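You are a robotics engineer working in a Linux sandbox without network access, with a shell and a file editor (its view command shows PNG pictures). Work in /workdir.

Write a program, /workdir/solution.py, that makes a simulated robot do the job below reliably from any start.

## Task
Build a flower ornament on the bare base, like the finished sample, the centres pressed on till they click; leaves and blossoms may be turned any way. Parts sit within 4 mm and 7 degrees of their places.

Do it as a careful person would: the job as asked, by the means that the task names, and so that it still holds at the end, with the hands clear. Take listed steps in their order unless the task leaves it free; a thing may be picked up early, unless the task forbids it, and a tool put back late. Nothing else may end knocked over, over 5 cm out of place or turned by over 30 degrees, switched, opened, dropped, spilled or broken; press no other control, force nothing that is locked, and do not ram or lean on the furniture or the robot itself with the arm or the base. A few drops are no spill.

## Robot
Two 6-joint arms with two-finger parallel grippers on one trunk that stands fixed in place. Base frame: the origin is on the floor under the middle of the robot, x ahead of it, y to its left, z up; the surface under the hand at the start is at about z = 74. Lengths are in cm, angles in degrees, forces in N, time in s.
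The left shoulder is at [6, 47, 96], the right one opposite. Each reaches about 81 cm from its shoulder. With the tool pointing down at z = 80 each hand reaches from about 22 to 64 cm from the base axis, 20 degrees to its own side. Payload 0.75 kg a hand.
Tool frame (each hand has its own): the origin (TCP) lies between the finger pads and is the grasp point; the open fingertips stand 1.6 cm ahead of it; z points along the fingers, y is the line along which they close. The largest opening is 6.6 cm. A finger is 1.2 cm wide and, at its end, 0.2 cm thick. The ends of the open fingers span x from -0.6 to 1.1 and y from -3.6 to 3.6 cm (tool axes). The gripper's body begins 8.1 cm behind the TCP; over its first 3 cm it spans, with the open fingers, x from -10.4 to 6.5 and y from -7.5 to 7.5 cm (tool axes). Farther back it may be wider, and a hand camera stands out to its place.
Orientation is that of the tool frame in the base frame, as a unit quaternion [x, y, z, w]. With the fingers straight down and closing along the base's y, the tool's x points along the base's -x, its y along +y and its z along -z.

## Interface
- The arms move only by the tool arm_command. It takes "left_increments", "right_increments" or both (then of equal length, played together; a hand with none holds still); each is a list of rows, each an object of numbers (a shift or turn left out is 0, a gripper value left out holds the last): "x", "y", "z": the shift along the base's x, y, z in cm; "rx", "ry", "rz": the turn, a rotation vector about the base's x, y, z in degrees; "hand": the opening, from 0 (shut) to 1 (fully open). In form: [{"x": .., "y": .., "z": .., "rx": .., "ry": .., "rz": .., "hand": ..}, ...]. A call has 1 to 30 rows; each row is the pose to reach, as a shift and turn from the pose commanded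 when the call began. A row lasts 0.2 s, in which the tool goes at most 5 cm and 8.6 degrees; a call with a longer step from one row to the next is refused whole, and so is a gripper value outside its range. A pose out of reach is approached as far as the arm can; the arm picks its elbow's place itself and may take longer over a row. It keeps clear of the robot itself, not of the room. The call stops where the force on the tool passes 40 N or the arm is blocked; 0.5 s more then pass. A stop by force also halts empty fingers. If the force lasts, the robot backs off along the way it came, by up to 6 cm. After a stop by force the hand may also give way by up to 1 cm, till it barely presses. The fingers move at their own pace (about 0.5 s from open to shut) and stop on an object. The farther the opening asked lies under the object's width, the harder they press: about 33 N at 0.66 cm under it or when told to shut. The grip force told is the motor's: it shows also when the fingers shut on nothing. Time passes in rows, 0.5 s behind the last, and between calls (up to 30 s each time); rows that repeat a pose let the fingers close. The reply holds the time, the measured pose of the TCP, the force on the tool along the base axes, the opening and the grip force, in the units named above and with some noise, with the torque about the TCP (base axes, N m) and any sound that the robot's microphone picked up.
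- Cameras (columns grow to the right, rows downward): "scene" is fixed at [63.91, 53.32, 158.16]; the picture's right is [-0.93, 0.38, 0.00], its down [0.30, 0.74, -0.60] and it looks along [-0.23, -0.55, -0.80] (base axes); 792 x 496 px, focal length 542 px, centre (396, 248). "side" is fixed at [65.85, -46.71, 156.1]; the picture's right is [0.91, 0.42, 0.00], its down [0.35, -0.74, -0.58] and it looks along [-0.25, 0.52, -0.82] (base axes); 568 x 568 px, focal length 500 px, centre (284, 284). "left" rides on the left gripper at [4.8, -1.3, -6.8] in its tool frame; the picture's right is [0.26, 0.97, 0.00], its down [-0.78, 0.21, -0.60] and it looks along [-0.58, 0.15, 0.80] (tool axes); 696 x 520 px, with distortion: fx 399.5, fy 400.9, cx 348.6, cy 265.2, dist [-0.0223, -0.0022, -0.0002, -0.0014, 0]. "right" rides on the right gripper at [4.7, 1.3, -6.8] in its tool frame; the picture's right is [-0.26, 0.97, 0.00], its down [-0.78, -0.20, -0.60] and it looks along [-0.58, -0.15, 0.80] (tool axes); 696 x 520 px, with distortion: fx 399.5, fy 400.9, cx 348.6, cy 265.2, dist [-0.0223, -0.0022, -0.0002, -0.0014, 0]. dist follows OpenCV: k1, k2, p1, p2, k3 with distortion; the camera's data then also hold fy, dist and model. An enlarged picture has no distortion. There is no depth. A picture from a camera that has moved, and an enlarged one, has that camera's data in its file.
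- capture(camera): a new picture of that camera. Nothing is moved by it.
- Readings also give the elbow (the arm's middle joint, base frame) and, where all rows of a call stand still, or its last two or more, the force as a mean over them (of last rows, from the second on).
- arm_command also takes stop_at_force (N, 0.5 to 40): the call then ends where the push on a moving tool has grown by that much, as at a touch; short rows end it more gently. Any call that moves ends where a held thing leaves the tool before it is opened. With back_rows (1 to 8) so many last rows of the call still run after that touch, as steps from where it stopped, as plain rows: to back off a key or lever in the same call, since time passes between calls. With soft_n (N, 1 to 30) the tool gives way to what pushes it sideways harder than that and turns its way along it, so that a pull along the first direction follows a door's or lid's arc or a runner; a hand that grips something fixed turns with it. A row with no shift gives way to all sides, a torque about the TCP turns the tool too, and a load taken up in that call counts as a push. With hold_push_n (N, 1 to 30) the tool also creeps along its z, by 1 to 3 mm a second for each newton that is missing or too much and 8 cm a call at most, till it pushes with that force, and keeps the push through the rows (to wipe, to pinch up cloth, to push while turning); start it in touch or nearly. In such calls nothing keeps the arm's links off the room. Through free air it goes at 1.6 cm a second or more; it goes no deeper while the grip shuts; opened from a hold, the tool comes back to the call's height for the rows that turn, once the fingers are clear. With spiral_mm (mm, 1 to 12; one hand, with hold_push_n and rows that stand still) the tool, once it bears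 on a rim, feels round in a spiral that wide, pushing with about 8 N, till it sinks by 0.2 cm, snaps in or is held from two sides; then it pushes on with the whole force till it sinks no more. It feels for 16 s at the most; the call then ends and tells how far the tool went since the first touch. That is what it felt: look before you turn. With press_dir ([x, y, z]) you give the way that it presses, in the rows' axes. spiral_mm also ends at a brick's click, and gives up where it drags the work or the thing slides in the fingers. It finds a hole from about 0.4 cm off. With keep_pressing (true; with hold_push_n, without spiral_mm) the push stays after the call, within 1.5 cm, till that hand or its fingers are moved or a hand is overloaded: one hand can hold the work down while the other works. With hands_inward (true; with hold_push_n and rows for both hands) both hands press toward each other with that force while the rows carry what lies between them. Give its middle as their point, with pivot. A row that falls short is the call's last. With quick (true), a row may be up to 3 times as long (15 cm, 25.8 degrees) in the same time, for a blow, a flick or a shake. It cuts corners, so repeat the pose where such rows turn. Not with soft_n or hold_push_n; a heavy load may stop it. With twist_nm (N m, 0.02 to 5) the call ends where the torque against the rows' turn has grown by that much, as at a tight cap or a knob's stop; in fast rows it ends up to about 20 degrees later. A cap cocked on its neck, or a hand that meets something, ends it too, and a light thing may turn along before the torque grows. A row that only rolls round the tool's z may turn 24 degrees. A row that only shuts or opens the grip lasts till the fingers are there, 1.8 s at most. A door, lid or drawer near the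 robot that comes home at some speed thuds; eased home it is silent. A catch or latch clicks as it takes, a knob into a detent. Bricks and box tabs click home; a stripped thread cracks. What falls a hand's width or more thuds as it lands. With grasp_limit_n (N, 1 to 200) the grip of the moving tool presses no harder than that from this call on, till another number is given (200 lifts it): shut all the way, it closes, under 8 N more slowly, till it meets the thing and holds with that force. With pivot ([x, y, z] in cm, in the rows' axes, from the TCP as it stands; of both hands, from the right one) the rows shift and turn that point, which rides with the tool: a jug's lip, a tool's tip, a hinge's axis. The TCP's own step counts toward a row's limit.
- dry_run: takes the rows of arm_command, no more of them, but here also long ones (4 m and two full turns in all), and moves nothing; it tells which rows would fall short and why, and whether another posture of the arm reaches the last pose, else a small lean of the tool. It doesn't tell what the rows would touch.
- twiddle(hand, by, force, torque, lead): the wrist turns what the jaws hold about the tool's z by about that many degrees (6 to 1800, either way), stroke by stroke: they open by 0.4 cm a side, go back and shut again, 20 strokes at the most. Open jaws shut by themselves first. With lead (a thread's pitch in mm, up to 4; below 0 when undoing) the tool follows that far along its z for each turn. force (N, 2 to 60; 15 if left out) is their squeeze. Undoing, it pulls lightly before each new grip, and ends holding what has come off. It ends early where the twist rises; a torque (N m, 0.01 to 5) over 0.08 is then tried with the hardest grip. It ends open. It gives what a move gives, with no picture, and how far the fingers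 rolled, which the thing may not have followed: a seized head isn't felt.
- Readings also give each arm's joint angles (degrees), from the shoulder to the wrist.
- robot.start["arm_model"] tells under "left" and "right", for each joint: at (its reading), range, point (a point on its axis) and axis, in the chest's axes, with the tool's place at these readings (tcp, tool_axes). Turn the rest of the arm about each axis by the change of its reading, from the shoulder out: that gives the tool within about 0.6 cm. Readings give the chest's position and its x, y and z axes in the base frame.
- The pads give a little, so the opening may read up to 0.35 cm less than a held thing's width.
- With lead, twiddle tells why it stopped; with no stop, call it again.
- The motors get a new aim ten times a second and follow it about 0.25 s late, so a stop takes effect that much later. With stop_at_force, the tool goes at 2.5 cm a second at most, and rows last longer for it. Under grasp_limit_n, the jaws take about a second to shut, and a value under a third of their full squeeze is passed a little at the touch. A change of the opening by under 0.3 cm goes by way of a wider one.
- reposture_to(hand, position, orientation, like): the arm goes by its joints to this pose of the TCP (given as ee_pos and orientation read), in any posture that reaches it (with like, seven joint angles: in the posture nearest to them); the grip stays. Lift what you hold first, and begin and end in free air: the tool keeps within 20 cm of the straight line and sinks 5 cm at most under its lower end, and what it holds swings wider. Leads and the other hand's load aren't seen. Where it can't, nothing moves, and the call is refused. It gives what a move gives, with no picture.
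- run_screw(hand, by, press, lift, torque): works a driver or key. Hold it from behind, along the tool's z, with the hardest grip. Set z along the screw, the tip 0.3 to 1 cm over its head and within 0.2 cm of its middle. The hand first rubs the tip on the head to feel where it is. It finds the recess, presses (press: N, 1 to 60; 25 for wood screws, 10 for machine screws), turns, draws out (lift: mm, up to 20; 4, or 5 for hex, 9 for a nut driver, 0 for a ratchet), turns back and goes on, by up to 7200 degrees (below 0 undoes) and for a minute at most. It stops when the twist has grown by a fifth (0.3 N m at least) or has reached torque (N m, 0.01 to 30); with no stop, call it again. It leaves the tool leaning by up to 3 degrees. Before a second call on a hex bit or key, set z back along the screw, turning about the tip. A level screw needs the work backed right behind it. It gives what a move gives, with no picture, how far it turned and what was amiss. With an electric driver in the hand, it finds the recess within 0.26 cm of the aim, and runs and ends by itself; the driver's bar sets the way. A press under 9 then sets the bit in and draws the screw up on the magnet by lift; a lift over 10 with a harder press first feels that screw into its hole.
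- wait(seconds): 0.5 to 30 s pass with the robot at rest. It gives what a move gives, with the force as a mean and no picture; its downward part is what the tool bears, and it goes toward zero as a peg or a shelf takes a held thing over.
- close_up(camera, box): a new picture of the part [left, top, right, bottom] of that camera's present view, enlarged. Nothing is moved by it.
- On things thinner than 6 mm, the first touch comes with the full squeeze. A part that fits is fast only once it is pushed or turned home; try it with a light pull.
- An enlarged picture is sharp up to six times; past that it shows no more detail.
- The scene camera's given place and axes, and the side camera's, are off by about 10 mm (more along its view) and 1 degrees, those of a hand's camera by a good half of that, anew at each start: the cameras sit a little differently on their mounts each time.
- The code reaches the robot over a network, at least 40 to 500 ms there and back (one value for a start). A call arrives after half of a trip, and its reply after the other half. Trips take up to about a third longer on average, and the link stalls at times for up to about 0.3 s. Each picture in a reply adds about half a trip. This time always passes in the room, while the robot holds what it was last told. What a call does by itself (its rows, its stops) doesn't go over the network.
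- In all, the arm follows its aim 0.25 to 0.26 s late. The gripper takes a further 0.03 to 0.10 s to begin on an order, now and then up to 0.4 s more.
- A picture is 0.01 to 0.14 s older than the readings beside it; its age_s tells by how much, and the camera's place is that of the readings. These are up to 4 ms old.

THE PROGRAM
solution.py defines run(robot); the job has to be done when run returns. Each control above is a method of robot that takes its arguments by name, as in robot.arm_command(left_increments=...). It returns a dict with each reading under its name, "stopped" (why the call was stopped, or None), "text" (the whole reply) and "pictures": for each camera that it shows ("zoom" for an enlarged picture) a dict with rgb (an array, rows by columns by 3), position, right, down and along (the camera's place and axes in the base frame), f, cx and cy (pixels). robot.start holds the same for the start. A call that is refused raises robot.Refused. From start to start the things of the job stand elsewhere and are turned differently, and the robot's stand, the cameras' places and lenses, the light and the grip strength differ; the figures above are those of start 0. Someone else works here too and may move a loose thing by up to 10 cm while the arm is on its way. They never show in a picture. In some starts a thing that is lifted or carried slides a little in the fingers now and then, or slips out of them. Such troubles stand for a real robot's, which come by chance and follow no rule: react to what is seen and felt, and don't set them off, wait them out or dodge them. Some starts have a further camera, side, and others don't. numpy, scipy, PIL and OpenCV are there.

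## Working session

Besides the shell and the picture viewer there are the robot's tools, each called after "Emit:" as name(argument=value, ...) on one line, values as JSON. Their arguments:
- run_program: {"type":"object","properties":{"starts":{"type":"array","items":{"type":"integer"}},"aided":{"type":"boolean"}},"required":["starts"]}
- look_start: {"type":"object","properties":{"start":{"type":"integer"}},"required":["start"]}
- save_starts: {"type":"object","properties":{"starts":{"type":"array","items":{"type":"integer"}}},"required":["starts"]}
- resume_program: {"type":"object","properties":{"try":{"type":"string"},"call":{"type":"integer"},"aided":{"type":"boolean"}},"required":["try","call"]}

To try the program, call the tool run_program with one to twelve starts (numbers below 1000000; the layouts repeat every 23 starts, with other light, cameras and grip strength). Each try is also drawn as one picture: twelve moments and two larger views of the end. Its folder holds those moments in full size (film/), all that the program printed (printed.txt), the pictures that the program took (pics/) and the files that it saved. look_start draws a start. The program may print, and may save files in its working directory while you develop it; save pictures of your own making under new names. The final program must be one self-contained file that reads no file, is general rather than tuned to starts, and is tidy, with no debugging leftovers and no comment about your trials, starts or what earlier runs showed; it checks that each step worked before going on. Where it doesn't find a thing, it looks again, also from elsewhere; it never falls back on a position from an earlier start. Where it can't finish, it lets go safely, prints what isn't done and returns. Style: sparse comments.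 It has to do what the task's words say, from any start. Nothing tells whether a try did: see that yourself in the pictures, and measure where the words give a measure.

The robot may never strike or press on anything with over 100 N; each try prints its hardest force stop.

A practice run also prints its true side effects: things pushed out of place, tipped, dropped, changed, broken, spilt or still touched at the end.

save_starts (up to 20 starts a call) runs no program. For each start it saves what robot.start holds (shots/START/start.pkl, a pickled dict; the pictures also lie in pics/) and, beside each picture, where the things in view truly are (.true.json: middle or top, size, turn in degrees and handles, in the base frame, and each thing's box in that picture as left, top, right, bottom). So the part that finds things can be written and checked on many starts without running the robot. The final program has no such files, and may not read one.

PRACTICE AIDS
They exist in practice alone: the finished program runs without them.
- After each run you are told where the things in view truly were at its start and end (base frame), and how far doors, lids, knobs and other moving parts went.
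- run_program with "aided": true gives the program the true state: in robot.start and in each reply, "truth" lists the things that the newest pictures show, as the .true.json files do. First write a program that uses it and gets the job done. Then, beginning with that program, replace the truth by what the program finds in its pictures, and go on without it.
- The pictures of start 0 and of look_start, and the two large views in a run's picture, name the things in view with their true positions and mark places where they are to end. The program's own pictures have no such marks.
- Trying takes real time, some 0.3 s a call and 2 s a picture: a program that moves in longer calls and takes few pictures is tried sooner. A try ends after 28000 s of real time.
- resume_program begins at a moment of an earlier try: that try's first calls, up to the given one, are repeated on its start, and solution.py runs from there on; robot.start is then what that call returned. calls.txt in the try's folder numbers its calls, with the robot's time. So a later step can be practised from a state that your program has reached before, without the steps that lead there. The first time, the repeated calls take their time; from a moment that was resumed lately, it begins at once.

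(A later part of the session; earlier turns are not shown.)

Emit:
run_program(starts=[92,93,94,95,96,97,98,99,100,101,102,103])

```text
start 92: the program ran to its end; ended at 1018 s after 566 calls; force stops 0; side effects: none; picture: runs/031_start92/film.png
truly, at the start (base frame, cm): bare clay base middle [51.3, -0.5, 76.2], turned -90.0 degrees; short stem middle [35.4, 20.7, 80.7], turned -100.0 degrees; clay leaf pair middle [64.7, 17.5, 74.5], turned 99.0 degrees; pink clay blossom middle [46.0, 29.6, 74.5], turned 67.0 degrees; tallest stem middle [46.0, 18.9, 82.7], turned -100.0 degrees; clay leaf pair middle [39.9, 6.6, 74.5], turned 2.0 degrees; blue clay blossom middle [38.6, -0.5, 74.5], turned -58.0 degrees; shortest stem middle [40.7, 19.8, 79.7], turned -100.0 degrees; clay leaf pair middle [54.1, -22.3, 74.5], turned 11.0 degrees; white clay blossom middle [39.4, -16.5, 74.5], turned 169.0 degrees; tall stem middle [51.3, 17.9, 81.7], turned -100.0 degrees; clay leaf pair middle [62.6, 10.1, 74.5], turned 6.0 degrees; purple clay blossom middle [28.2, -21.2, 74.5], turned -94.0 degrees; red heart bead middle [64.3, -22.2, 74.6], turned -102.0 degrees; orange heart bead middle [29.3, 4.9, 74.6], turned -147.0 degrees; flower centre middle [27.9, 15.7, 74.7], turned 5.0 degrees
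truly, at the end (base frame, cm): bare clay base middle [51.1, -0.6, 76.2], turned -90.0 degrees; short stem middle [53.4, 9.9, 80.8], turned 13.0 degrees; clay leaf pair middle [53.8, 2.9, 86.2], turned 115.0 degrees; pink clay blossom middle [53.2, 10.0, 85.2], turned 143.0 degrees; tallest stem middle [53.8, 2.9, 82.8], turned 129.0 degrees; clay leaf pair middle [53.4, 9.9, 82.2], turned -35.0 degrees; blue clay blossom middle [53.7, 2.8, 89.2], turned -115.0 degrees; shortest stem middle [53.4, -4.1, 79.8], turned 109.0 degrees; clay leaf pair middle [53.9, -11.1, 84.2], turned 9.0 degrees; white clay blossom middle [53.6, -3.9, 83.2], turned 43.0 degrees; tall stem middle [53.9, -11.1, 81.8], turned -34.0 degrees; clay leaf pair middle [53.4, -4.1, 80.2], turned -138.0 degrees; purple clay blossom middle [54.0, -11.1, 87.2], turned 9.0 degrees; red heart bead middle [48.7, 6.5, 77.8], turned -90.0 degrees; orange heart bead middle [48.7, -7.5, 77.8], turned -90.0 degrees; flower centre middle [53.4, 9.9, 86.5], turned -165.0 degrees
Trying again: the yellow centre is not where it was taken to be.
The ornament is finished.

start 93: the program ran to its end; ended at 1259 s after 651 calls; force stops 0; side effects: none; picture: runs/031_start93/film.png
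truly, at the start (base frame, cm): bare clay base middle [51.9, 6.6, 76.2], turned -94.0 degrees; short stem middle [33.1, 31.5, 80.7], turned -88.0 degrees; clay leaf pair middle [40.1, 21.8, 74.5], turned 15.0 degrees; pink clay blossom middle [30.3, 20.4, 74.5], turned -94.0 degrees; tallest stem middle [43.9, 31.8, 82.7], turned -88.0 degrees; clay leaf pair middle [37.8, 14.3, 74.5], turned -116.0 degrees; blue clay blossom middle [25.6, 6.0, 74.5], turned -76.0 degrees; shortest stem middle [38.5, 31.7, 79.7], turned -88.0 degrees; clay leaf pair middle [33.4, -7.8, 74.5], turned -112.0 degrees; white clay blossom middle [59.5, -16.1, 74.5], turned 72.0 degrees; tall stem middle [49.3, 32.0, 81.7], turned -88.0 degrees; clay leaf pair middle [64.3, 9.7, 74.5], turned -168.0 degrees; purple clay blossom middle [44.9, -17.9, 74.5], turned 169.0 degrees; red heart bead middle [27.4, -5.0, 74.6], turned -4.0 degrees; orange heart bead middle [35.6, 4.3, 74.6], turned -26.0 degrees; flower centre middle [37.4, 39.2, 74.7], turned 164.0 degrees
truly, at the end (base frame, cm): bare clay base middle [51.9, 6.6, 76.2], turned -94.0 degrees; short stem middle [54.8, 16.9, 80.8], turned 7.0 degrees; clay leaf pair middle [54.8, 9.9, 86.2], turned 143.0 degrees; pink clay blossom middle [54.8, 17.0, 85.2], turned 112.0 degrees; tallest stem middle [54.8, 9.9, 82.8], turned 47.0 degrees; clay leaf pair middle [53.9, 2.9, 80.2], turned 139.0 degrees; blue clay blossom middle [54.8, 9.7, 89.2], turned -92.0 degrees; shortest stem middle [54.0, 2.9, 79.8], turned 125.0 degrees; clay leaf pair middle [53.9, -4.0, 84.2], turned 26.0 degrees; white clay blossom middle [53.9, 3.1, 83.2], turned 119.0 degrees; tall stem middle [54.0, -4.0, 81.8], turned 123.0 degrees; clay leaf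 pair middle [54.9, 16.8, 82.2], turned 114.0 degrees; purple clay blossom middle [54.0, -4.2, 87.2], turned -78.0 degrees; red heart bead middle [49.9, 13.7, 77.8], turned -93.0 degrees; orange heart bead middle [49.1, -0.2, 77.8], turned -93.0 degrees; flower centre middle [54.8, 16.9, 86.5], turned -147.0 degrees
Trying again: the right arm was stopped: stopped in row 12 (right hand): the held thing left the tool; the commanded pose is now the measured one.
Trying again: the left arm was stopped: stopped in row 20 (left hand): the held thing left the tool; the commanded pose is now the measured one.
The ornament is finished.

start 94: the program ran to its end; ended at 1196 s after 554 calls; force stops 0; side effects: none; picture: runs/031_start94/film.png
truly, at the start (base frame, cm): bare clay base middle [44.8, -6.3, 76.2], turned -90.0 degrees; short stem middle [29.3, 15.7, 80.7], turned -93.0 degrees; clay leaf pair middle [65.8, 15.2, 74.5], turned -147.0 degrees; pink clay blossom middle [57.0, 4.9, 74.5], turned -82.0 degrees; tallest stem middle [40.1, 15.1, 82.7], turned -93.0 degrees; clay leaf pair middle [30.8, -5.5, 74.5], turned 79.0 degrees; blue clay blossom middle [25.1, 4.9, 74.5], turned -80.0 degrees; shortest stem middle [34.7, 15.4, 79.7], turned -93.0 degrees; clay leaf pair middle [58.1, -5.9, 74.5], turned 72.0 degrees; white clay blossom middle [59.9, -21.4, 74.5], turned 26.0 degrees; tall stem middle [45.5, 14.8, 81.7], turned -93.0 degrees; clay leaf pair middle [34.7, -16.4, 74.5], turned 48.0 degrees; purple clay blossom middle [40.1, -28.7, 74.5], turned -26.0 degrees; red heart bead middle [53.0, -31.0, 74.6], turned -19.0 degrees; orange heart bead middle [28.1, -21.0, 74.6], turned -94.0 degrees; flower centre middle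 [51.7, 19.8, 74.7], turned -142.0 degrees
truly, at the end (base frame, cm): bare clay base middle [44.7, -6.3, 76.2], turned -89.0 degrees; short stem middle [46.9, 4.2, 80.8], turned -109.0 degrees; clay leaf pair middle [47.4, -2.9, 86.2], turned 140.0 degrees; pink clay blossom middle [47.1, 4.0, 85.2], turned -56.0 degrees; tallest stem middle [47.4, -2.8, 82.8], turned 124.0 degrees; clay leaf pair middle [46.9, 4.2, 82.2], turned 106.0 degrees; blue clay blossom middle [47.3, -2.8, 89.2], turned -170.0 degrees; shortest stem middle [47.1, -9.9, 79.8], turned 146.0 degrees; clay leaf pair middle [47.1, -9.8, 80.2], turned 16.0 degrees; white clay blossom middle [47.3, -9.8, 83.2], turned 15.0 degrees; tall stem middle [47.6, -16.8, 81.8], turned -61.0 degrees; clay leaf pair middle [47.6, -16.8, 84.2], turned -36.0 degrees; purple clay blossom middle [47.6, -16.6, 87.2], turned 81.0 degrees; red heart bead middle [42.2, 0.6, 77.8], turned -90.0 degrees; orange heart bead middle [42.4, -13.4, 77.8], turned -90.0 degrees; flower centre middle [47.6, -16.8, 88.5], turned -72.0 degrees
The ornament is finished.

start 95: the program ran to its end; ended at 1219 s after 672 calls; force stops 0; side effects: none; picture: runs/031_start95/film.png
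truly, at the start (base frame, cm): bare clay base middle [56.2, -5.1, 76.2], turned -114.0 degrees; short stem middle [30.8, 13.9, 80.7], turned -91.0 degrees; clay leaf pair middle [34.9, 22.0, 74.5], turned 63.0 degrees; pink clay blossom middle [25.7, 22.8, 74.5], turned 70.0 degrees; tallest stem middle [41.6, 13.7, 82.7], turned -91.0 degrees; clay leaf pair middle [27.0, -15.1, 74.5], turned -21.0 degrees; blue clay blossom middle [23.0, 0.1, 74.5], turned 16.0 degrees; shortest stem middle [36.2, 13.8, 79.7], turned -91.0 degrees; clay leaf pair middle [32.4, -4.0, 74.5], turned 108.0 degrees; white clay blossom middle [68.3, -25.9, 74.5], turned -27.0 degrees; tall stem middle [47.0, 13.6, 81.7], turned -91.0 degrees; clay leaf pair middle [32.6, -23.2, 74.5], turned -40.0 degrees; purple clay blossom middle [54.9, -27.4, 74.5], turned 164.0 degrees; red heart bead middle [44.3, -25.9, 74.6], turned -82.0 degrees; orange heart bead middle [40.3, -9.3, 74.6], turned 73.0 degrees; flower centre middle [19.7, 10.0, 74.7], turned -83.0 degrees
truly, at the end (base frame, cm): bare clay base middle [56.1, -5.1, 76.2], turned -113.0 degrees; short stem middle [62.3, 3.6, 80.8], turned 144.0 degrees; clay leaf pair middle [62.3, 3.6, 82.2], turned 145.0 degrees; pink clay blossom middle [62.1, 3.6, 85.2], turned 177.0 degrees; tallest stem middle [59.9, -3.0, 82.8], turned -108.0 degrees; clay leaf pair middle [56.8, -9.2, 80.2], turned -138.0 degrees; blue clay blossom middle [59.9, -3.1, 89.2], turned -106.0 degrees; shortest stem middle [56.8, -9.2, 79.8], turned -144.0 degrees; clay leaf pair middle [54.4, -15.8, 84.2], turned 7.0 degrees; white clay blossom middle [56.9, -9.3, 83.2], turned -26.0 degrees; tall stem middle [54.4, -15.8, 81.8], turned -149.0 degrees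; clay leaf pair middle [59.9, -3.0, 86.2], turned -143.0 degrees; purple clay blossom middle [54.4, -16.0, 87.2], turned -119.0 degrees; red heart bead middle [56.6, 2.3, 77.8], turned -112.0 degrees; orange heart bead middle [51.1, -10.6, 77.8], turned -113.0 degrees; flower centre middle [59.9, -3.0, 90.5], turned -18.0 degrees
The ornament is finished.

start 96: the program ran to its end; ended at 976 s after 552 calls; force stops 0; side effects: none; picture: runs/031_start96/film.png
truly, at the start (base frame, cm): bare clay base middle [50.5, -0.2, 76.2], turned -89.0 degrees; short stem middle [35.4, 18.8, 80.7], turned -93.0 degrees; clay leaf pair middle [35.6, 12.2, 74.5], turned 4.0 degrees; pink clay blossom middle [47.6, 25.7, 74.5], turned 89.0 degrees; tallest stem middle [46.2, 18.2, 82.7], turned -93.0 degrees; clay leaf pair middle [54.1, -24.8, 74.5], turned -124.0 degrees; blue clay blossom middle [36.4, -14.3, 74.5], turned -171.0 degrees; shortest stem middle [40.8, 18.5, 79.7], turned -93.0 degrees; clay leaf pair middle [37.9, -2.5, 74.5], turned 158.0 degrees; white clay blossom middle [65.8, -7.2, 74.5], turned 8.0 degrees; tall stem middle [51.6, 17.9, 81.7], turned -93.0 degrees; clay leaf pair middle [68.7, -22.8, 74.5], turned -3.0 degrees; purple clay blossom middle [46.4, -25.4, 74.5], turned -2.0 degrees; red heart bead middle [27.7, -13.2, 74.6], turned -127.0 degrees; orange heart bead middle [27.6, -3.2, 74.6], turned -172.0 degrees; flower centre middle [57.8, 22.3, 74.7], turned -102.0 degrees
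truly, at the end (base frame, cm): bare clay base middle [50.5, -0.2, 76.2], turned -89.0 degrees; short stem middle [52.6, 10.4, 80.8], turned 70.0 degrees; clay leaf pair middle [53.1, 3.3, 86.2], turned -61.0 degrees; pink clay blossom middle [52.5, 10.4, 85.2], turned 177.0 degrees; tallest stem middle [53.2, 3.4, 82.8], turned -15.0 degrees; clay leaf pair middle [52.8, -3.6, 80.2], turned -137.0 degrees; blue clay blossom middle [53.0, 3.3, 89.2], turned -169.0 degrees; shortest stem middle [52.9, -3.7, 79.8], turned 130.0 degrees; clay leaf pair middle [52.6, 10.3, 82.2], turned 166.0 degrees; white clay blossom middle [53.0, -3.7, 83.2], turned -38.0 degrees; tall stem middle [53.4, -10.7, 81.8], turned -32.0 degrees; clay leaf pair middle [53.5, -10.6, 84.2], turned 8.0 degrees; purple clay blossom middle [53.3, -10.7, 87.2], turned -134.0 degrees; red heart bead middle [48.0, 6.7, 77.8], turned -89.0 degrees; orange heart bead middle [48.2, -7.2, 77.8], turned -88.0 degrees; flower centre middle [53.4, -10.7, 88.5], turned 38.0 degrees
The ornament is finished.

start 97: the program ran to its end; ended at 1826 s after 864 calls; force stops 0; side effects: none; picture: runs/031_start97/film.png
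truly, at the start (base frame, cm): bare clay base middle [50.8, -9.0, 76.2], turned -89.0 degrees; short stem middle [37.0, 12.3, 80.7], turned -87.0 degrees; clay leaf pair middle [65.9, 10.8, 74.5], turned -86.0 degrees; pink clay blossom middle [30.7, 0.3, 74.5], turned -101.0 degrees; tallest stem middle [47.8, 12.9, 82.7], turned -87.0 degrees; clay leaf pair middle [39.2, 4.1, 74.5], turned -144.0 degrees; blue clay blossom middle [30.8, -12.2, 74.5], turned -38.0 degrees; shortest stem middle [42.4, 12.6, 79.7], turned -87.0 degrees; clay leaf pair middle [39.7, -15.9, 74.5], turned 26.0 degrees; white clay blossom middle [59.6, -30.7, 74.5], turned 111.0 degrees; tall stem middle [53.2, 13.2, 81.7], turned -87.0 degrees; clay leaf pair middle [40.2, -30.8, 74.5], turned -86.0 degrees; purple clay blossom middle [33.2, -24.6, 74.5], turned 129.0 degrees; red heart bead middle [50.6, -32.1, 74.6], turned -163.0 degrees; orange heart bead middle [63.6, -5.5, 74.6], turned -82.0 degrees; flower centre middle [60.1, 15.9, 74.7], turned -117.0 degrees
truly, at the end (base frame, cm): bare clay base middle [50.8, -9.0, 76.2], turned -89.0 degrees; short stem middle [52.9, 1.5, 80.8], turned -95.0 degrees; clay leaf pair middle [52.9, 1.5, 82.2], turned -43.0 degrees; pink clay blossom middle [53.1, 1.4, 85.2], turned -8.0 degrees; tallest stem middle [53.5, -5.4, 82.8], turned -15.0 degrees; clay leaf pair middle [53.2, -12.4, 80.2], turned 160.0 degrees; blue clay blossom middle [53.5, -5.3, 89.2], turned 76.0 degrees; shortest stem middle [53.2, -12.5, 79.8], turned -60.0 degrees; clay leaf pair middle [53.5, -5.4, 86.2], turned -139.0 degrees; white clay blossom middle [53.2, -12.3, 83.2], turned 99.0 degrees; tall stem middle [53.7, -19.5, 81.8], turned -40.0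 degrees; clay leaf pair middle [53.7, -19.5, 84.2], turned -5.0 degrees; purple clay blossom middle [53.6, -19.5, 87.2], turned -169.0 degrees; red heart bead middle [48.3, -2.1, 77.8], turned -89.0 degrees; orange heart bead middle [48.6, -16.0, 77.8], turned -89.0 degrees; flower centre middle [53.4, -5.4, 90.5], turned -81.0 degrees
Trying again: the yellow centre is not where it was taken to be.
Trying again: the green leaf is not where it was taken to be.
The ornament is finished.

start 98: the program ran to its end; ended at 1097 s after 611 calls; force stops 0; side effects: none; picture: runs/031_start98/film.png
truly, at the start (base frame, cm): bare clay base middle [46.4, -5.8, 76.2], turned -91.0 degrees; short stem middle [42.9, 14.1, 80.7], turned -91.0 degrees; clay leaf pair middle [46.8, 20.4, 74.5], turned 160.0 degrees; pink clay blossom middle [33.9, -1.1, 74.5], turned -76.0 degrees; tallest stem middle [53.7, 14.0, 82.7], turned -91.0 degrees; clay leaf pair middle [31.6, 16.0, 74.5], turned -166.0 degrees; blue clay blossom middle [37.7, -27.8, 74.5], turned 18.0 degrees; shortest stem middle [48.3, 14.0, 79.7], turned -91.0 degrees; clay leaf pair middle [23.5, 4.7, 74.5], turned 105.0 degrees; white clay blossom middle [58.6, -14.6, 74.5], turned 26.0 degrees; tall stem middle [59.1, 13.9, 81.7], turned -91.0 degrees; clay leaf pair middle [33.4, -16.0, 74.5], turned -147.0 degrees; purple clay blossom middle [50.9, -24.7, 74.5], turned 94.0 degrees; red heart bead middle [58.8, -26.1, 74.6], turned -7.0 degrees; orange heart bead middle [57.3, -5.5, 74.6], turned 145.0 degrees; flower centre middle [18.9, 1.4, 74.7], turned 0.0 degrees
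truly, at the end (base frame, cm): bare clay base middle [46.4, -5.7, 76.2], turned -91.0 degrees; short stem middle [48.9, 4.7, 80.8], turned -112.0 degrees; clay leaf pair middle [49.2, -2.3, 86.2], turned 112.0 degrees; pink clay blossom middle [49.0, 4.5, 85.2], turned -71.0 degrees; tallest stem middle [49.2, -2.3, 82.8], turned -122.0 degrees; clay leaf pair middle [48.9, 4.7, 82.2], turned -45.0 degrees; blue clay blossom middle [49.0, -2.2, 89.2], turned 153.0 degrees; shortest stem middle [48.7, -9.3, 79.8], turned -35.0 degrees; clay leaf pair middle [49.0, -16.3, 84.2], turned 14.0 degrees; white clay blossom middle [48.7, -9.4, 83.2], turned -67.0 degrees; tall stem middle [48.9, -16.3, 81.8], turned -21.0 degrees; clay leaf pair middle [48.7, -9.3, 80.2], turned 22.0 degrees; purple clay blossom middle [49.1, -16.4, 87.2], turned -36.0 degrees; red heart bead middle [44.1, 1.3, 77.8], turned -91.0 degrees; orange heart bead middle [43.8, -12.7, 77.8], turned -91.0 degrees; flower centre middle [49.2, -2.3, 90.5], turned -153.0 degrees
Trying again: out of reach.
Trying again: out of reach.
The ornament is finished.

start 99: the program ran to its end; ended at 1399 s after 708 calls; force stops 1, the hardest at 40 N; side effects: none; picture: runs/031_start99/film.png
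truly, at the start (base frame, cm): bare clay base middle [52.6, -12.4, 76.2], turned -89.0 degrees; short stem middle [34.9, 10.2, 80.7], turned -93.0 degrees; clay leaf pair middle [63.0, -6.0, 74.5], turned 114.0 degrees; pink clay blossom middle [41.3, -0.1, 74.5], turned -30.0 degrees; tallest stem middle [45.7, 9.7, 82.7], turned -93.0 degrees; clay leaf pair middle [32.0, -6.5, 74.5], turned -140.0 degrees; blue clay blossom middle [31.0, -28.1, 74.5], turned -83.0 degrees; shortest stem middle [40.3, 10.0, 79.7], turned -93.0 degrees; clay leaf pair middle [45.6, 17.2, 74.5], turned 71.0 degrees; white clay blossom middle [67.9, -20.5, 74.5], turned 136.0 degrees; tall stem middle [51.1, 9.4, 81.7], turned -93.0 degrees; clay leaf pair middle [40.6, -12.2, 74.5], turned 108.0 degrees; purple clay blossom middle [41.6, -24.3, 74.5], turned 170.0 degrees; red heart bead middle [45.1, -37.2, 74.6], turned 60.0 degrees; orange heart bead middle [32.9, -18.5, 74.6], turned -73.0 degrees; flower centre middle [63.7, 11.1, 74.7], turned 10.0 degrees
truly, at the end (base frame, cm): bare clay base middle [52.5, -12.4, 76.2], turned -88.0 degrees; short stem middle [54.5, -1.8, 80.8], turned -112.0 degrees; clay leaf pair middle [54.9, -15.8, 80.2], turned 178.0 degrees; pink clay blossom middle [54.5, -1.9, 85.2], turned -67.0 degrees; tallest stem middle [55.1, -8.8, 82.8], turned -152.0 degrees; clay leaf pair middle [55.6, -22.8, 84.2], turned 155.0 degrees; blue clay blossom middle [55.2, -8.7, 89.2], turned 29.0 degrees; shortest stem middle [54.9, -15.8, 79.8], turned -80.0 degrees; clay leaf pair middle [55.2, -8.8, 86.2], turned 38.0 degrees; white clay blossom middle [54.8, -15.9, 83.2], turned -157.0 degrees; tall stem middle [55.5, -22.8, 81.8], turned -67.0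 degrees; clay leaf pair middle [54.6, -1.8, 82.2], turned -134.0 degrees; purple clay blossom middle [55.7, -22.8, 87.2], turned -18.0 degrees; red heart bead middle [49.9, -5.4, 77.8], turned -88.0 degrees; orange heart bead middle [50.3, -19.5, 77.8], turned -87.0 degrees; flower centre middle [54.5, -1.8, 86.5], turned 11.0 degrees
Trying again: the red heart is not in the fingers.
Trying again: the right arm was stopped: stopped in row 1 (right hand): the held thing left the tool; the commanded pose is now the measured one.
Trying again: the right arm was stopped: stopped in row 1 (right hand): the held thing left the tool; the commanded pose is now the measured one.
Trying again: the green leaf lies otherwise than planned.
Trying again: the right arm was stopped: stopped in row 1 (right hand): the force on the tool passed its limit at 40 N (the readings are from after the stop); the commanded pose is now the measured one.
The ornament is finished.

start 100: the program ran to its end; ended at 1232 s after 668 calls; force stops 0; side effects: none; picture: runs/031_start100/film.png
truly, at the start (base frame, cm): bare clay base middle [46.3, -5.5, 76.2], turned -90.0 degrees; short stem middle [30.8, 12.7, 80.7], turned -88.0 degrees; clay leaf pair middle [35.0, 0.5, 74.5], turned 166.0 degrees; pink clay blossom middle [22.0, 9.2, 74.5], turned -116.0 degrees; tallest stem middle [41.6, 13.1, 82.7], turned -88.0 degrees; clay leaf pair middle [21.0, -15.1, 74.5], turned -154.0 degrees; blue clay blossom middle [26.0, 0.2, 74.5], turned -85.0 degrees; shortest stem middle [36.2, 12.9, 79.7], turned -88.0 degrees; clay leaf pair middle [49.1, -25.1, 74.5], turned 102.0 degrees; white clay blossom middle [68.8, -20.1, 74.5], turned -62.0 degrees; tall stem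 middle [47.0, 13.3, 81.7], turned -88.0 degrees; clay leaf pair middle [59.6, 12.1, 74.5], turned 128.0 degrees; purple clay blossom middle [57.7, -2.1, 74.5], turned -92.0 degrees; red heart bead middle [60.4, -22.7, 74.6], turned 116.0 degrees; orange heart bead middle [32.6, -11.3, 74.6], turned -72.0 degrees; flower centre middle [30.0, 23.4, 74.7], turned -49.0 degrees
truly, at the end (base frame, cm): bare clay base middle [46.3, -5.5, 76.2], turned -90.0 degrees; short stem middle [48.6, 5.0, 80.8], turned -88.0 degrees; clay leaf pair middle [49.0, -16.0, 84.2], turned 142.0 degrees; pink clay blossom middle [48.7, 5.2, 85.2], turned 46.0 degrees; tallest stem middle [49.0, -2.0, 82.8], turned -10.0 degrees; clay leaf pair middle [49.0, -2.0, 86.2], turned 65.0 degrees; blue clay blossom middle [48.9, -1.9, 89.2], turned 153.0 degrees; shortest stem middle [48.6, -9.0, 79.8], turned -59.0 degrees; clay leaf pair middle [48.6, -9.0, 80.2], turned -173.0 degrees; white clay blossom middle [48.8, -9.2, 83.2], turned -46.0 degrees; tall stem middle [49.0, -16.0, 81.8], turned -51.0 degrees; clay leaf pair middle [48.6, 5.1, 82.2], turned 132.0 degrees; purple clay blossom middle [49.1, -15.9, 87.2], turned 44.0 degrees; red heart bead middle [43.8, 1.5, 77.8], turned -90.0 degrees; orange heart bead middle [43.9, -12.5, 77.8], turned -90.0 degrees; flower centre middle [48.6, -9.0, 84.5], turned 81.0 degrees
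Trying again: the red heart is not in the fingers.
Trying again: the left arm was stopped: stopped in row 8 (left hand): the held thing left the tool; the commanded pose is now the measured one.
Trying again: the left arm was stopped: stopped in row 1 (left hand): the held thing left the tool; the commanded pose is now the measured one.
Trying again: the left arm was stopped: stopped in row 5 (left hand): the held thing left the tool; the commanded pose is now the measured one.
Trying again: the pink blossom did not stay on its seat.
Trying again: the green leaf is not where it was taken to be.
Trying again: the pink blossom lies otherwise than planned.
The ornament is finished.

start 101: the program ran to its end; ended at 1426 s after 778 calls; force stops 0; side effects: none; picture: runs/031_start101/film.png
truly, at the start (base frame, cm): bare clay base middle [48.5, -5.2, 76.2], turned -91.0 degrees; short stem middle [29.7, 14.2, 80.7], turned -90.0 degrees; clay leaf pair middle [36.6, -0.6, 74.5], turned 179.0 degrees; pink clay blossom middle [20.3, 6.8, 74.5], turned -103.0 degrees; tallest stem middle [40.5, 14.2, 82.7], turned -90.0 degrees; clay leaf pair middle [45.3, -27.5, 74.5], turned 63.0 degrees; blue clay blossom middle [26.7, -15.8, 74.5], turned -97.0 degrees; shortest stem middle [35.1, 14.2, 79.7], turned -90.0 degrees; clay leaf pair middle [27.5, -5.0, 74.5], turned -3.0 degrees; white clay blossom middle [35.5, -30.5, 74.5], turned -85.0 degrees; tall stem middle [45.9, 14.2, 81.7], turned -90.0 degrees; clay leaf pair middle [34.6, 25.6, 74.5], turned 129.0 degrees; purple clay blossom middle [59.8, -20.2, 74.5], turned 58.0 degrees; red heart bead middle [37.7, -7.6, 74.6], turned -5.0 degrees; orange heart bead middle [28.9,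 2.8, 74.6], turned 102.0 degrees; flower centre middle [54.7, 20.5, 74.7], turned 100.0 degrees
truly, at the end (base frame, cm): bare clay base middle [48.4, -5.2, 76.2], turned -91.0 degrees; short stem middle [51.0, 5.2, 80.8], turned 137.0 degrees; clay leaf pair middle [50.9, 5.2, 82.2], turned 141.0 degrees; pink clay blossom middle [51.1, 5.2, 85.2], turned 3.0 degrees; tallest stem middle [51.2, -1.8, 82.8], turned 19.0 degrees; clay leaf pair middle [50.6, -8.8, 80.2], turned -171.0 degrees; blue clay blossom middle [51.1, -1.7, 89.2], turned 116.0 degrees; shortest stem middle [50.6, -8.8, 79.8], turned -105.0 degrees; clay leaf pair middle [50.9, -15.9, 84.2], turned -174.0 degrees; white clay blossom middle [50.8, -8.7, 83.2], turned 31.0 degrees; tall stem middle [50.9, -15.8, 81.8], turned 159.0 degrees; clay leaf pair middle [51.2, -1.9, 86.2], turned -32.0 degrees; purple clay blossom middle [51.0, -15.8, 87.2], turned -8.0 degrees; red heart bead middle [46.2, 1.8, 77.8], turned -91.0 degrees; orange heart bead middle [45.8, -12.2, 77.8], turned -91.0 degrees; flower centre middle [51.0, 5.2, 86.5], turned 86.0 degrees
Trying again: the orange heart is not where it was taken to be.
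Trying again: the pink blossom does not sit in the fingers as it should.
Trying again: the 13.6 cm stem could not be seen against its seat.
Trying again: the purple blossom is not where it was taken to be.
The ornament is finished.

start 102: the program ran to its end; ended at 964 s after 545 calls; force stops 0; side effects: none; picture: runs/031_start102/film.png
truly, at the start (base frame, cm): bare clay base middle [47.6, 5.0, 76.2], turned -90.0 degrees; short stem middle [29.7, 24.2, 80.7], turned -90.0 degrees; clay leaf pair middle [62.3, 20.9, 74.5], turned 152.0 degrees; tallest stem middle [40.5, 24.2, 82.7], turned -90.0 degrees; clay leaf pair middle [32.5, 9.2, 74.5], turned -62.0 degrees; blue clay blossom middle [34.8, -2.6, 74.5], turned 167.0 degrees; shortest stem middle [35.1, 24.2, 79.7], turned -90.0 degrees; clay leaf pair middle [61.3, 5.7, 74.5], turned -86.0 degrees; white clay blossom middle [59.8, -10.8, 74.5], turned -115.0 degrees; tall stem middle [45.9, 24.2, 81.7], turned -90.0 degrees; clay leaf pair middle [25.9, -9.3, 74.5], turned 41.0 degrees; purple clay blossom middle [46.6, -15.6, 74.5], turned -32.0 degrees; red heart bead middle [28.3, -19.2, 74.6], turned 172.0 degrees; orange heart bead middle [38.3, -22.4, 74.6], turned 71.0 degrees; flower centre middle [62.3, 32.6, 74.7], turned 11.0 degrees; flower centre middle [55.1, 22.4, 74.7], turned 178.0 degrees
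truly, at the end (base frame, cm): bare clay base middle [47.6, 5.0, 76.2], turned -90.0 degrees; short stem middle [49.9, 15.6, 80.8], turned 35.0 degrees; clay leaf pair middle [50.0, 1.6, 80.2], turned 136.0 degrees; pink clay blossom middle [50.0, 15.5, 85.2], turned -36.0 degrees; tallest stem middle [50.3, 8.6, 82.8], turned 27.0 degrees; clay leaf pair middle [50.2, 8.6, 86.2], turned 127.0 degrees; blue clay blossom middle [50.2, 8.6, 89.2], turned 158.0 degrees; shortest stem middle [49.9, 1.6, 79.8], turned 128.0 degrees; clay leaf pair middle [49.8, 15.5, 82.2], turned -44.0 degrees; white clay blossom middle [49.9, 1.5, 83.2], turned -141.0 degrees; tall stem middle [50.4, -5.4, 81.8], turned 14.0 degrees; clay leaf pair middle [50.3, -5.5, 84.2], turned -166.0 degrees; purple clay blossom middle [50.2, -5.5, 87.2], turned -165.0 degrees; red heart bead middle [45.2, 12.0, 77.8], turned -90.0 degrees; orange heart bead middle [45.2, -2.0, 77.8], turned -90.0 degrees; flower centre middle [50.0, 1.6, 84.5], turned 0.0 degrees
The ornament is finished.

start 103: the program ran to its end; ended at 1390 s after 624 calls; force stops 0; side effects: none; picture: runs/031_start103/film.png
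truly, at the start (base frame, cm): bare clay base middle [56.7, -6.4, 76.2], turned -87.0 degrees; short stem middle [37.1, 16.5, 80.7], turned -96.0 degrees; clay leaf pair middle [68.7, 12.5, 74.5], turned -104.0 degrees; pink clay blossom middle [36.7, 3.4, 74.5], turned -85.0 degrees; tallest stem middle [47.9, 15.5, 82.7], turned -96.0 degrees; clay leaf pair middle [45.8, 0.7, 74.5], turned 8.0 degrees; blue clay blossom middle [33.5, -5.1, 74.5], turned -57.0 degrees; shortest stem middle [42.5, 16.0, 79.7], turned -96.0 degrees; clay leaf pair middle [42.4, -4.9, 74.5], turned -2.0 degrees; white clay blossom middle [44.8, -11.7, 74.5], turned 137.0 degrees; tall stem middle [53.3, 14.9, 81.7], turned -96.0 degrees; clay leaf pair middle [35.1, -23.8, 74.5], turned 105.0 degrees; purple clay blossom middle [73.1, -26.6, 74.5], turned 12.0 degrees; red heart bead middle [56.0, -30.1, 74.6], turned 89.0 degrees; orange heart bead middle [45.9, -21.2, 74.6], turned 91.0 degrees; flower centre middle [44.7, 23.7, 74.7], turned 87.0 degrees
truly, at the end (base frame, cm): bare clay base middle [56.7, -6.4, 76.2], turned -87.0 degrees; short stem middle [58.4, 4.2, 80.8], turned 145.0 degrees; clay leaf pair middle [59.2, -2.7, 86.2], turned -59.0 degrees; pink clay blossom middle [58.3, 4.1, 85.2], turned -146.0 degrees; tallest stem middle [59.2, -2.7, 82.8], turned 176.0 degrees; clay leaf pair middle [58.4, 4.2, 82.2], turned -39.0 degrees; blue clay blossom middle [59.0, -2.7, 89.2], turned -177.0 degrees; shortest stem middle [59.1, -9.7, 79.8], turned -144.0 degrees; clay leaf pair middle [59.9, -16.7, 84.2], turned 26.0 degrees; white clay blossom middle [59.0, -9.8, 83.2], turned -145.0 degrees; tall stem middle [59.9, -16.7, 81.8], turned -132.0 degrees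; clay leaf pair middle [59.2, -9.8, 80.2], turned -142.0 degrees; purple clay blossom middle [60.0, -16.6, 87.2], turned 47.0 degrees; red heart bead middle [53.9, 0.5, 77.8], turned -87.0 degrees; orange heart bead middle [54.6, -13.5, 77.8], turned -88.0 degrees; flower centre middle [58.4, 4.2, 86.5], turned -156.0 degrees
Trying again: the yellow centre is not in the fingers.
Trying again: the yellow centre is not in the fingers.
Trying again: the green leaf did not come to rest between the fingers.
The ornament is finished.
```

```bash
cd /workdir && ls runs/031_start92 runs/031_start92/film | head -40; for s in $(seq 92 103); do echo -n "$s: "; grep -ciE "snap|click" runs/031_start$s/calls.txt; done; head -c 1200 runs/031_start92/calls.txt; grep -iE "snap|click" runs/031_start92/calls.txt | cut -c1-300
```

```text
runs/031_start92:
calls.txt
film
film.png
pics
printed.txt
solution.py

runs/031_start92/film:
00_0s.png
01_39s.png
02_85s.png
03_114s.png
04_169s.png
05_240s.png
06_338s.png
07_467s.png
08_640s.png
09_764s.png
10_899s.png
11_1018s.png
92: 0
93: 0
94: 0
95: 0
96: 0
97: 0
98: 0
99: 0
100: 0
101: 0
102: 0
103: 0
1 4.8 s arm_command
2 6.9 s arm_command
3 7.0 s close_up
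4 7.1 s close_up
5 7.8 s close_up
6 8.4 s close_up
7 9.3 s close_up
8 9.8 s close_up
9 13.0 s arm_command
10 13.0 s close_up
11 15.6 s arm_command
12 15.6 s close_up
13 18.3 s arm_command
14 18.4 s close_up
15 20.6 s arm_command
16 20.6 s close_up
17 24.6 s arm_command
18 24.6 s close_up
19 27.7 s arm_command
20 27.8 s close_up
21 30.3 s arm_command
22 30.4 s close_up
23 33.9 s arm_command
24 33.9 s close_up
25 38.5 s arm_command
26 41.6 s arm_command
27 41.7 s close_up
28 44.6 s arm_command
29 44.7 s close_up
30 47.6 s arm_command
31 47.7 s close_up
32 50.6 s arm_command
33 50.8 s close_up
34 54.5 s arm_command
35 54.6 s close_up
36 57.6 s arm_command
37 57.6 s close_up
38 60.2 s arm_command
39 60.3 s close_up
40 63.7 s arm_command
41 63.8 s close_up
42 68.4 s arm_command
43 68.5 s close_up
44 68.9 s close_up
45 85.0 s close_up
46 92.4 s arm_command
47 92.5 s close_up
48 95.6 s arm_command
49 95.7 s close_up
50 98.3 s arm_command
51 99.3 s arm_command
52 100.8 s arm_command
53 103.0 s arm_command
54 103.1 s close_up
55 107.0 s arm_command
56 107.1 s close_up
57 107.4 s close_up
58 111.4 s arm_command
59 111.5 s close_up
60 1
```

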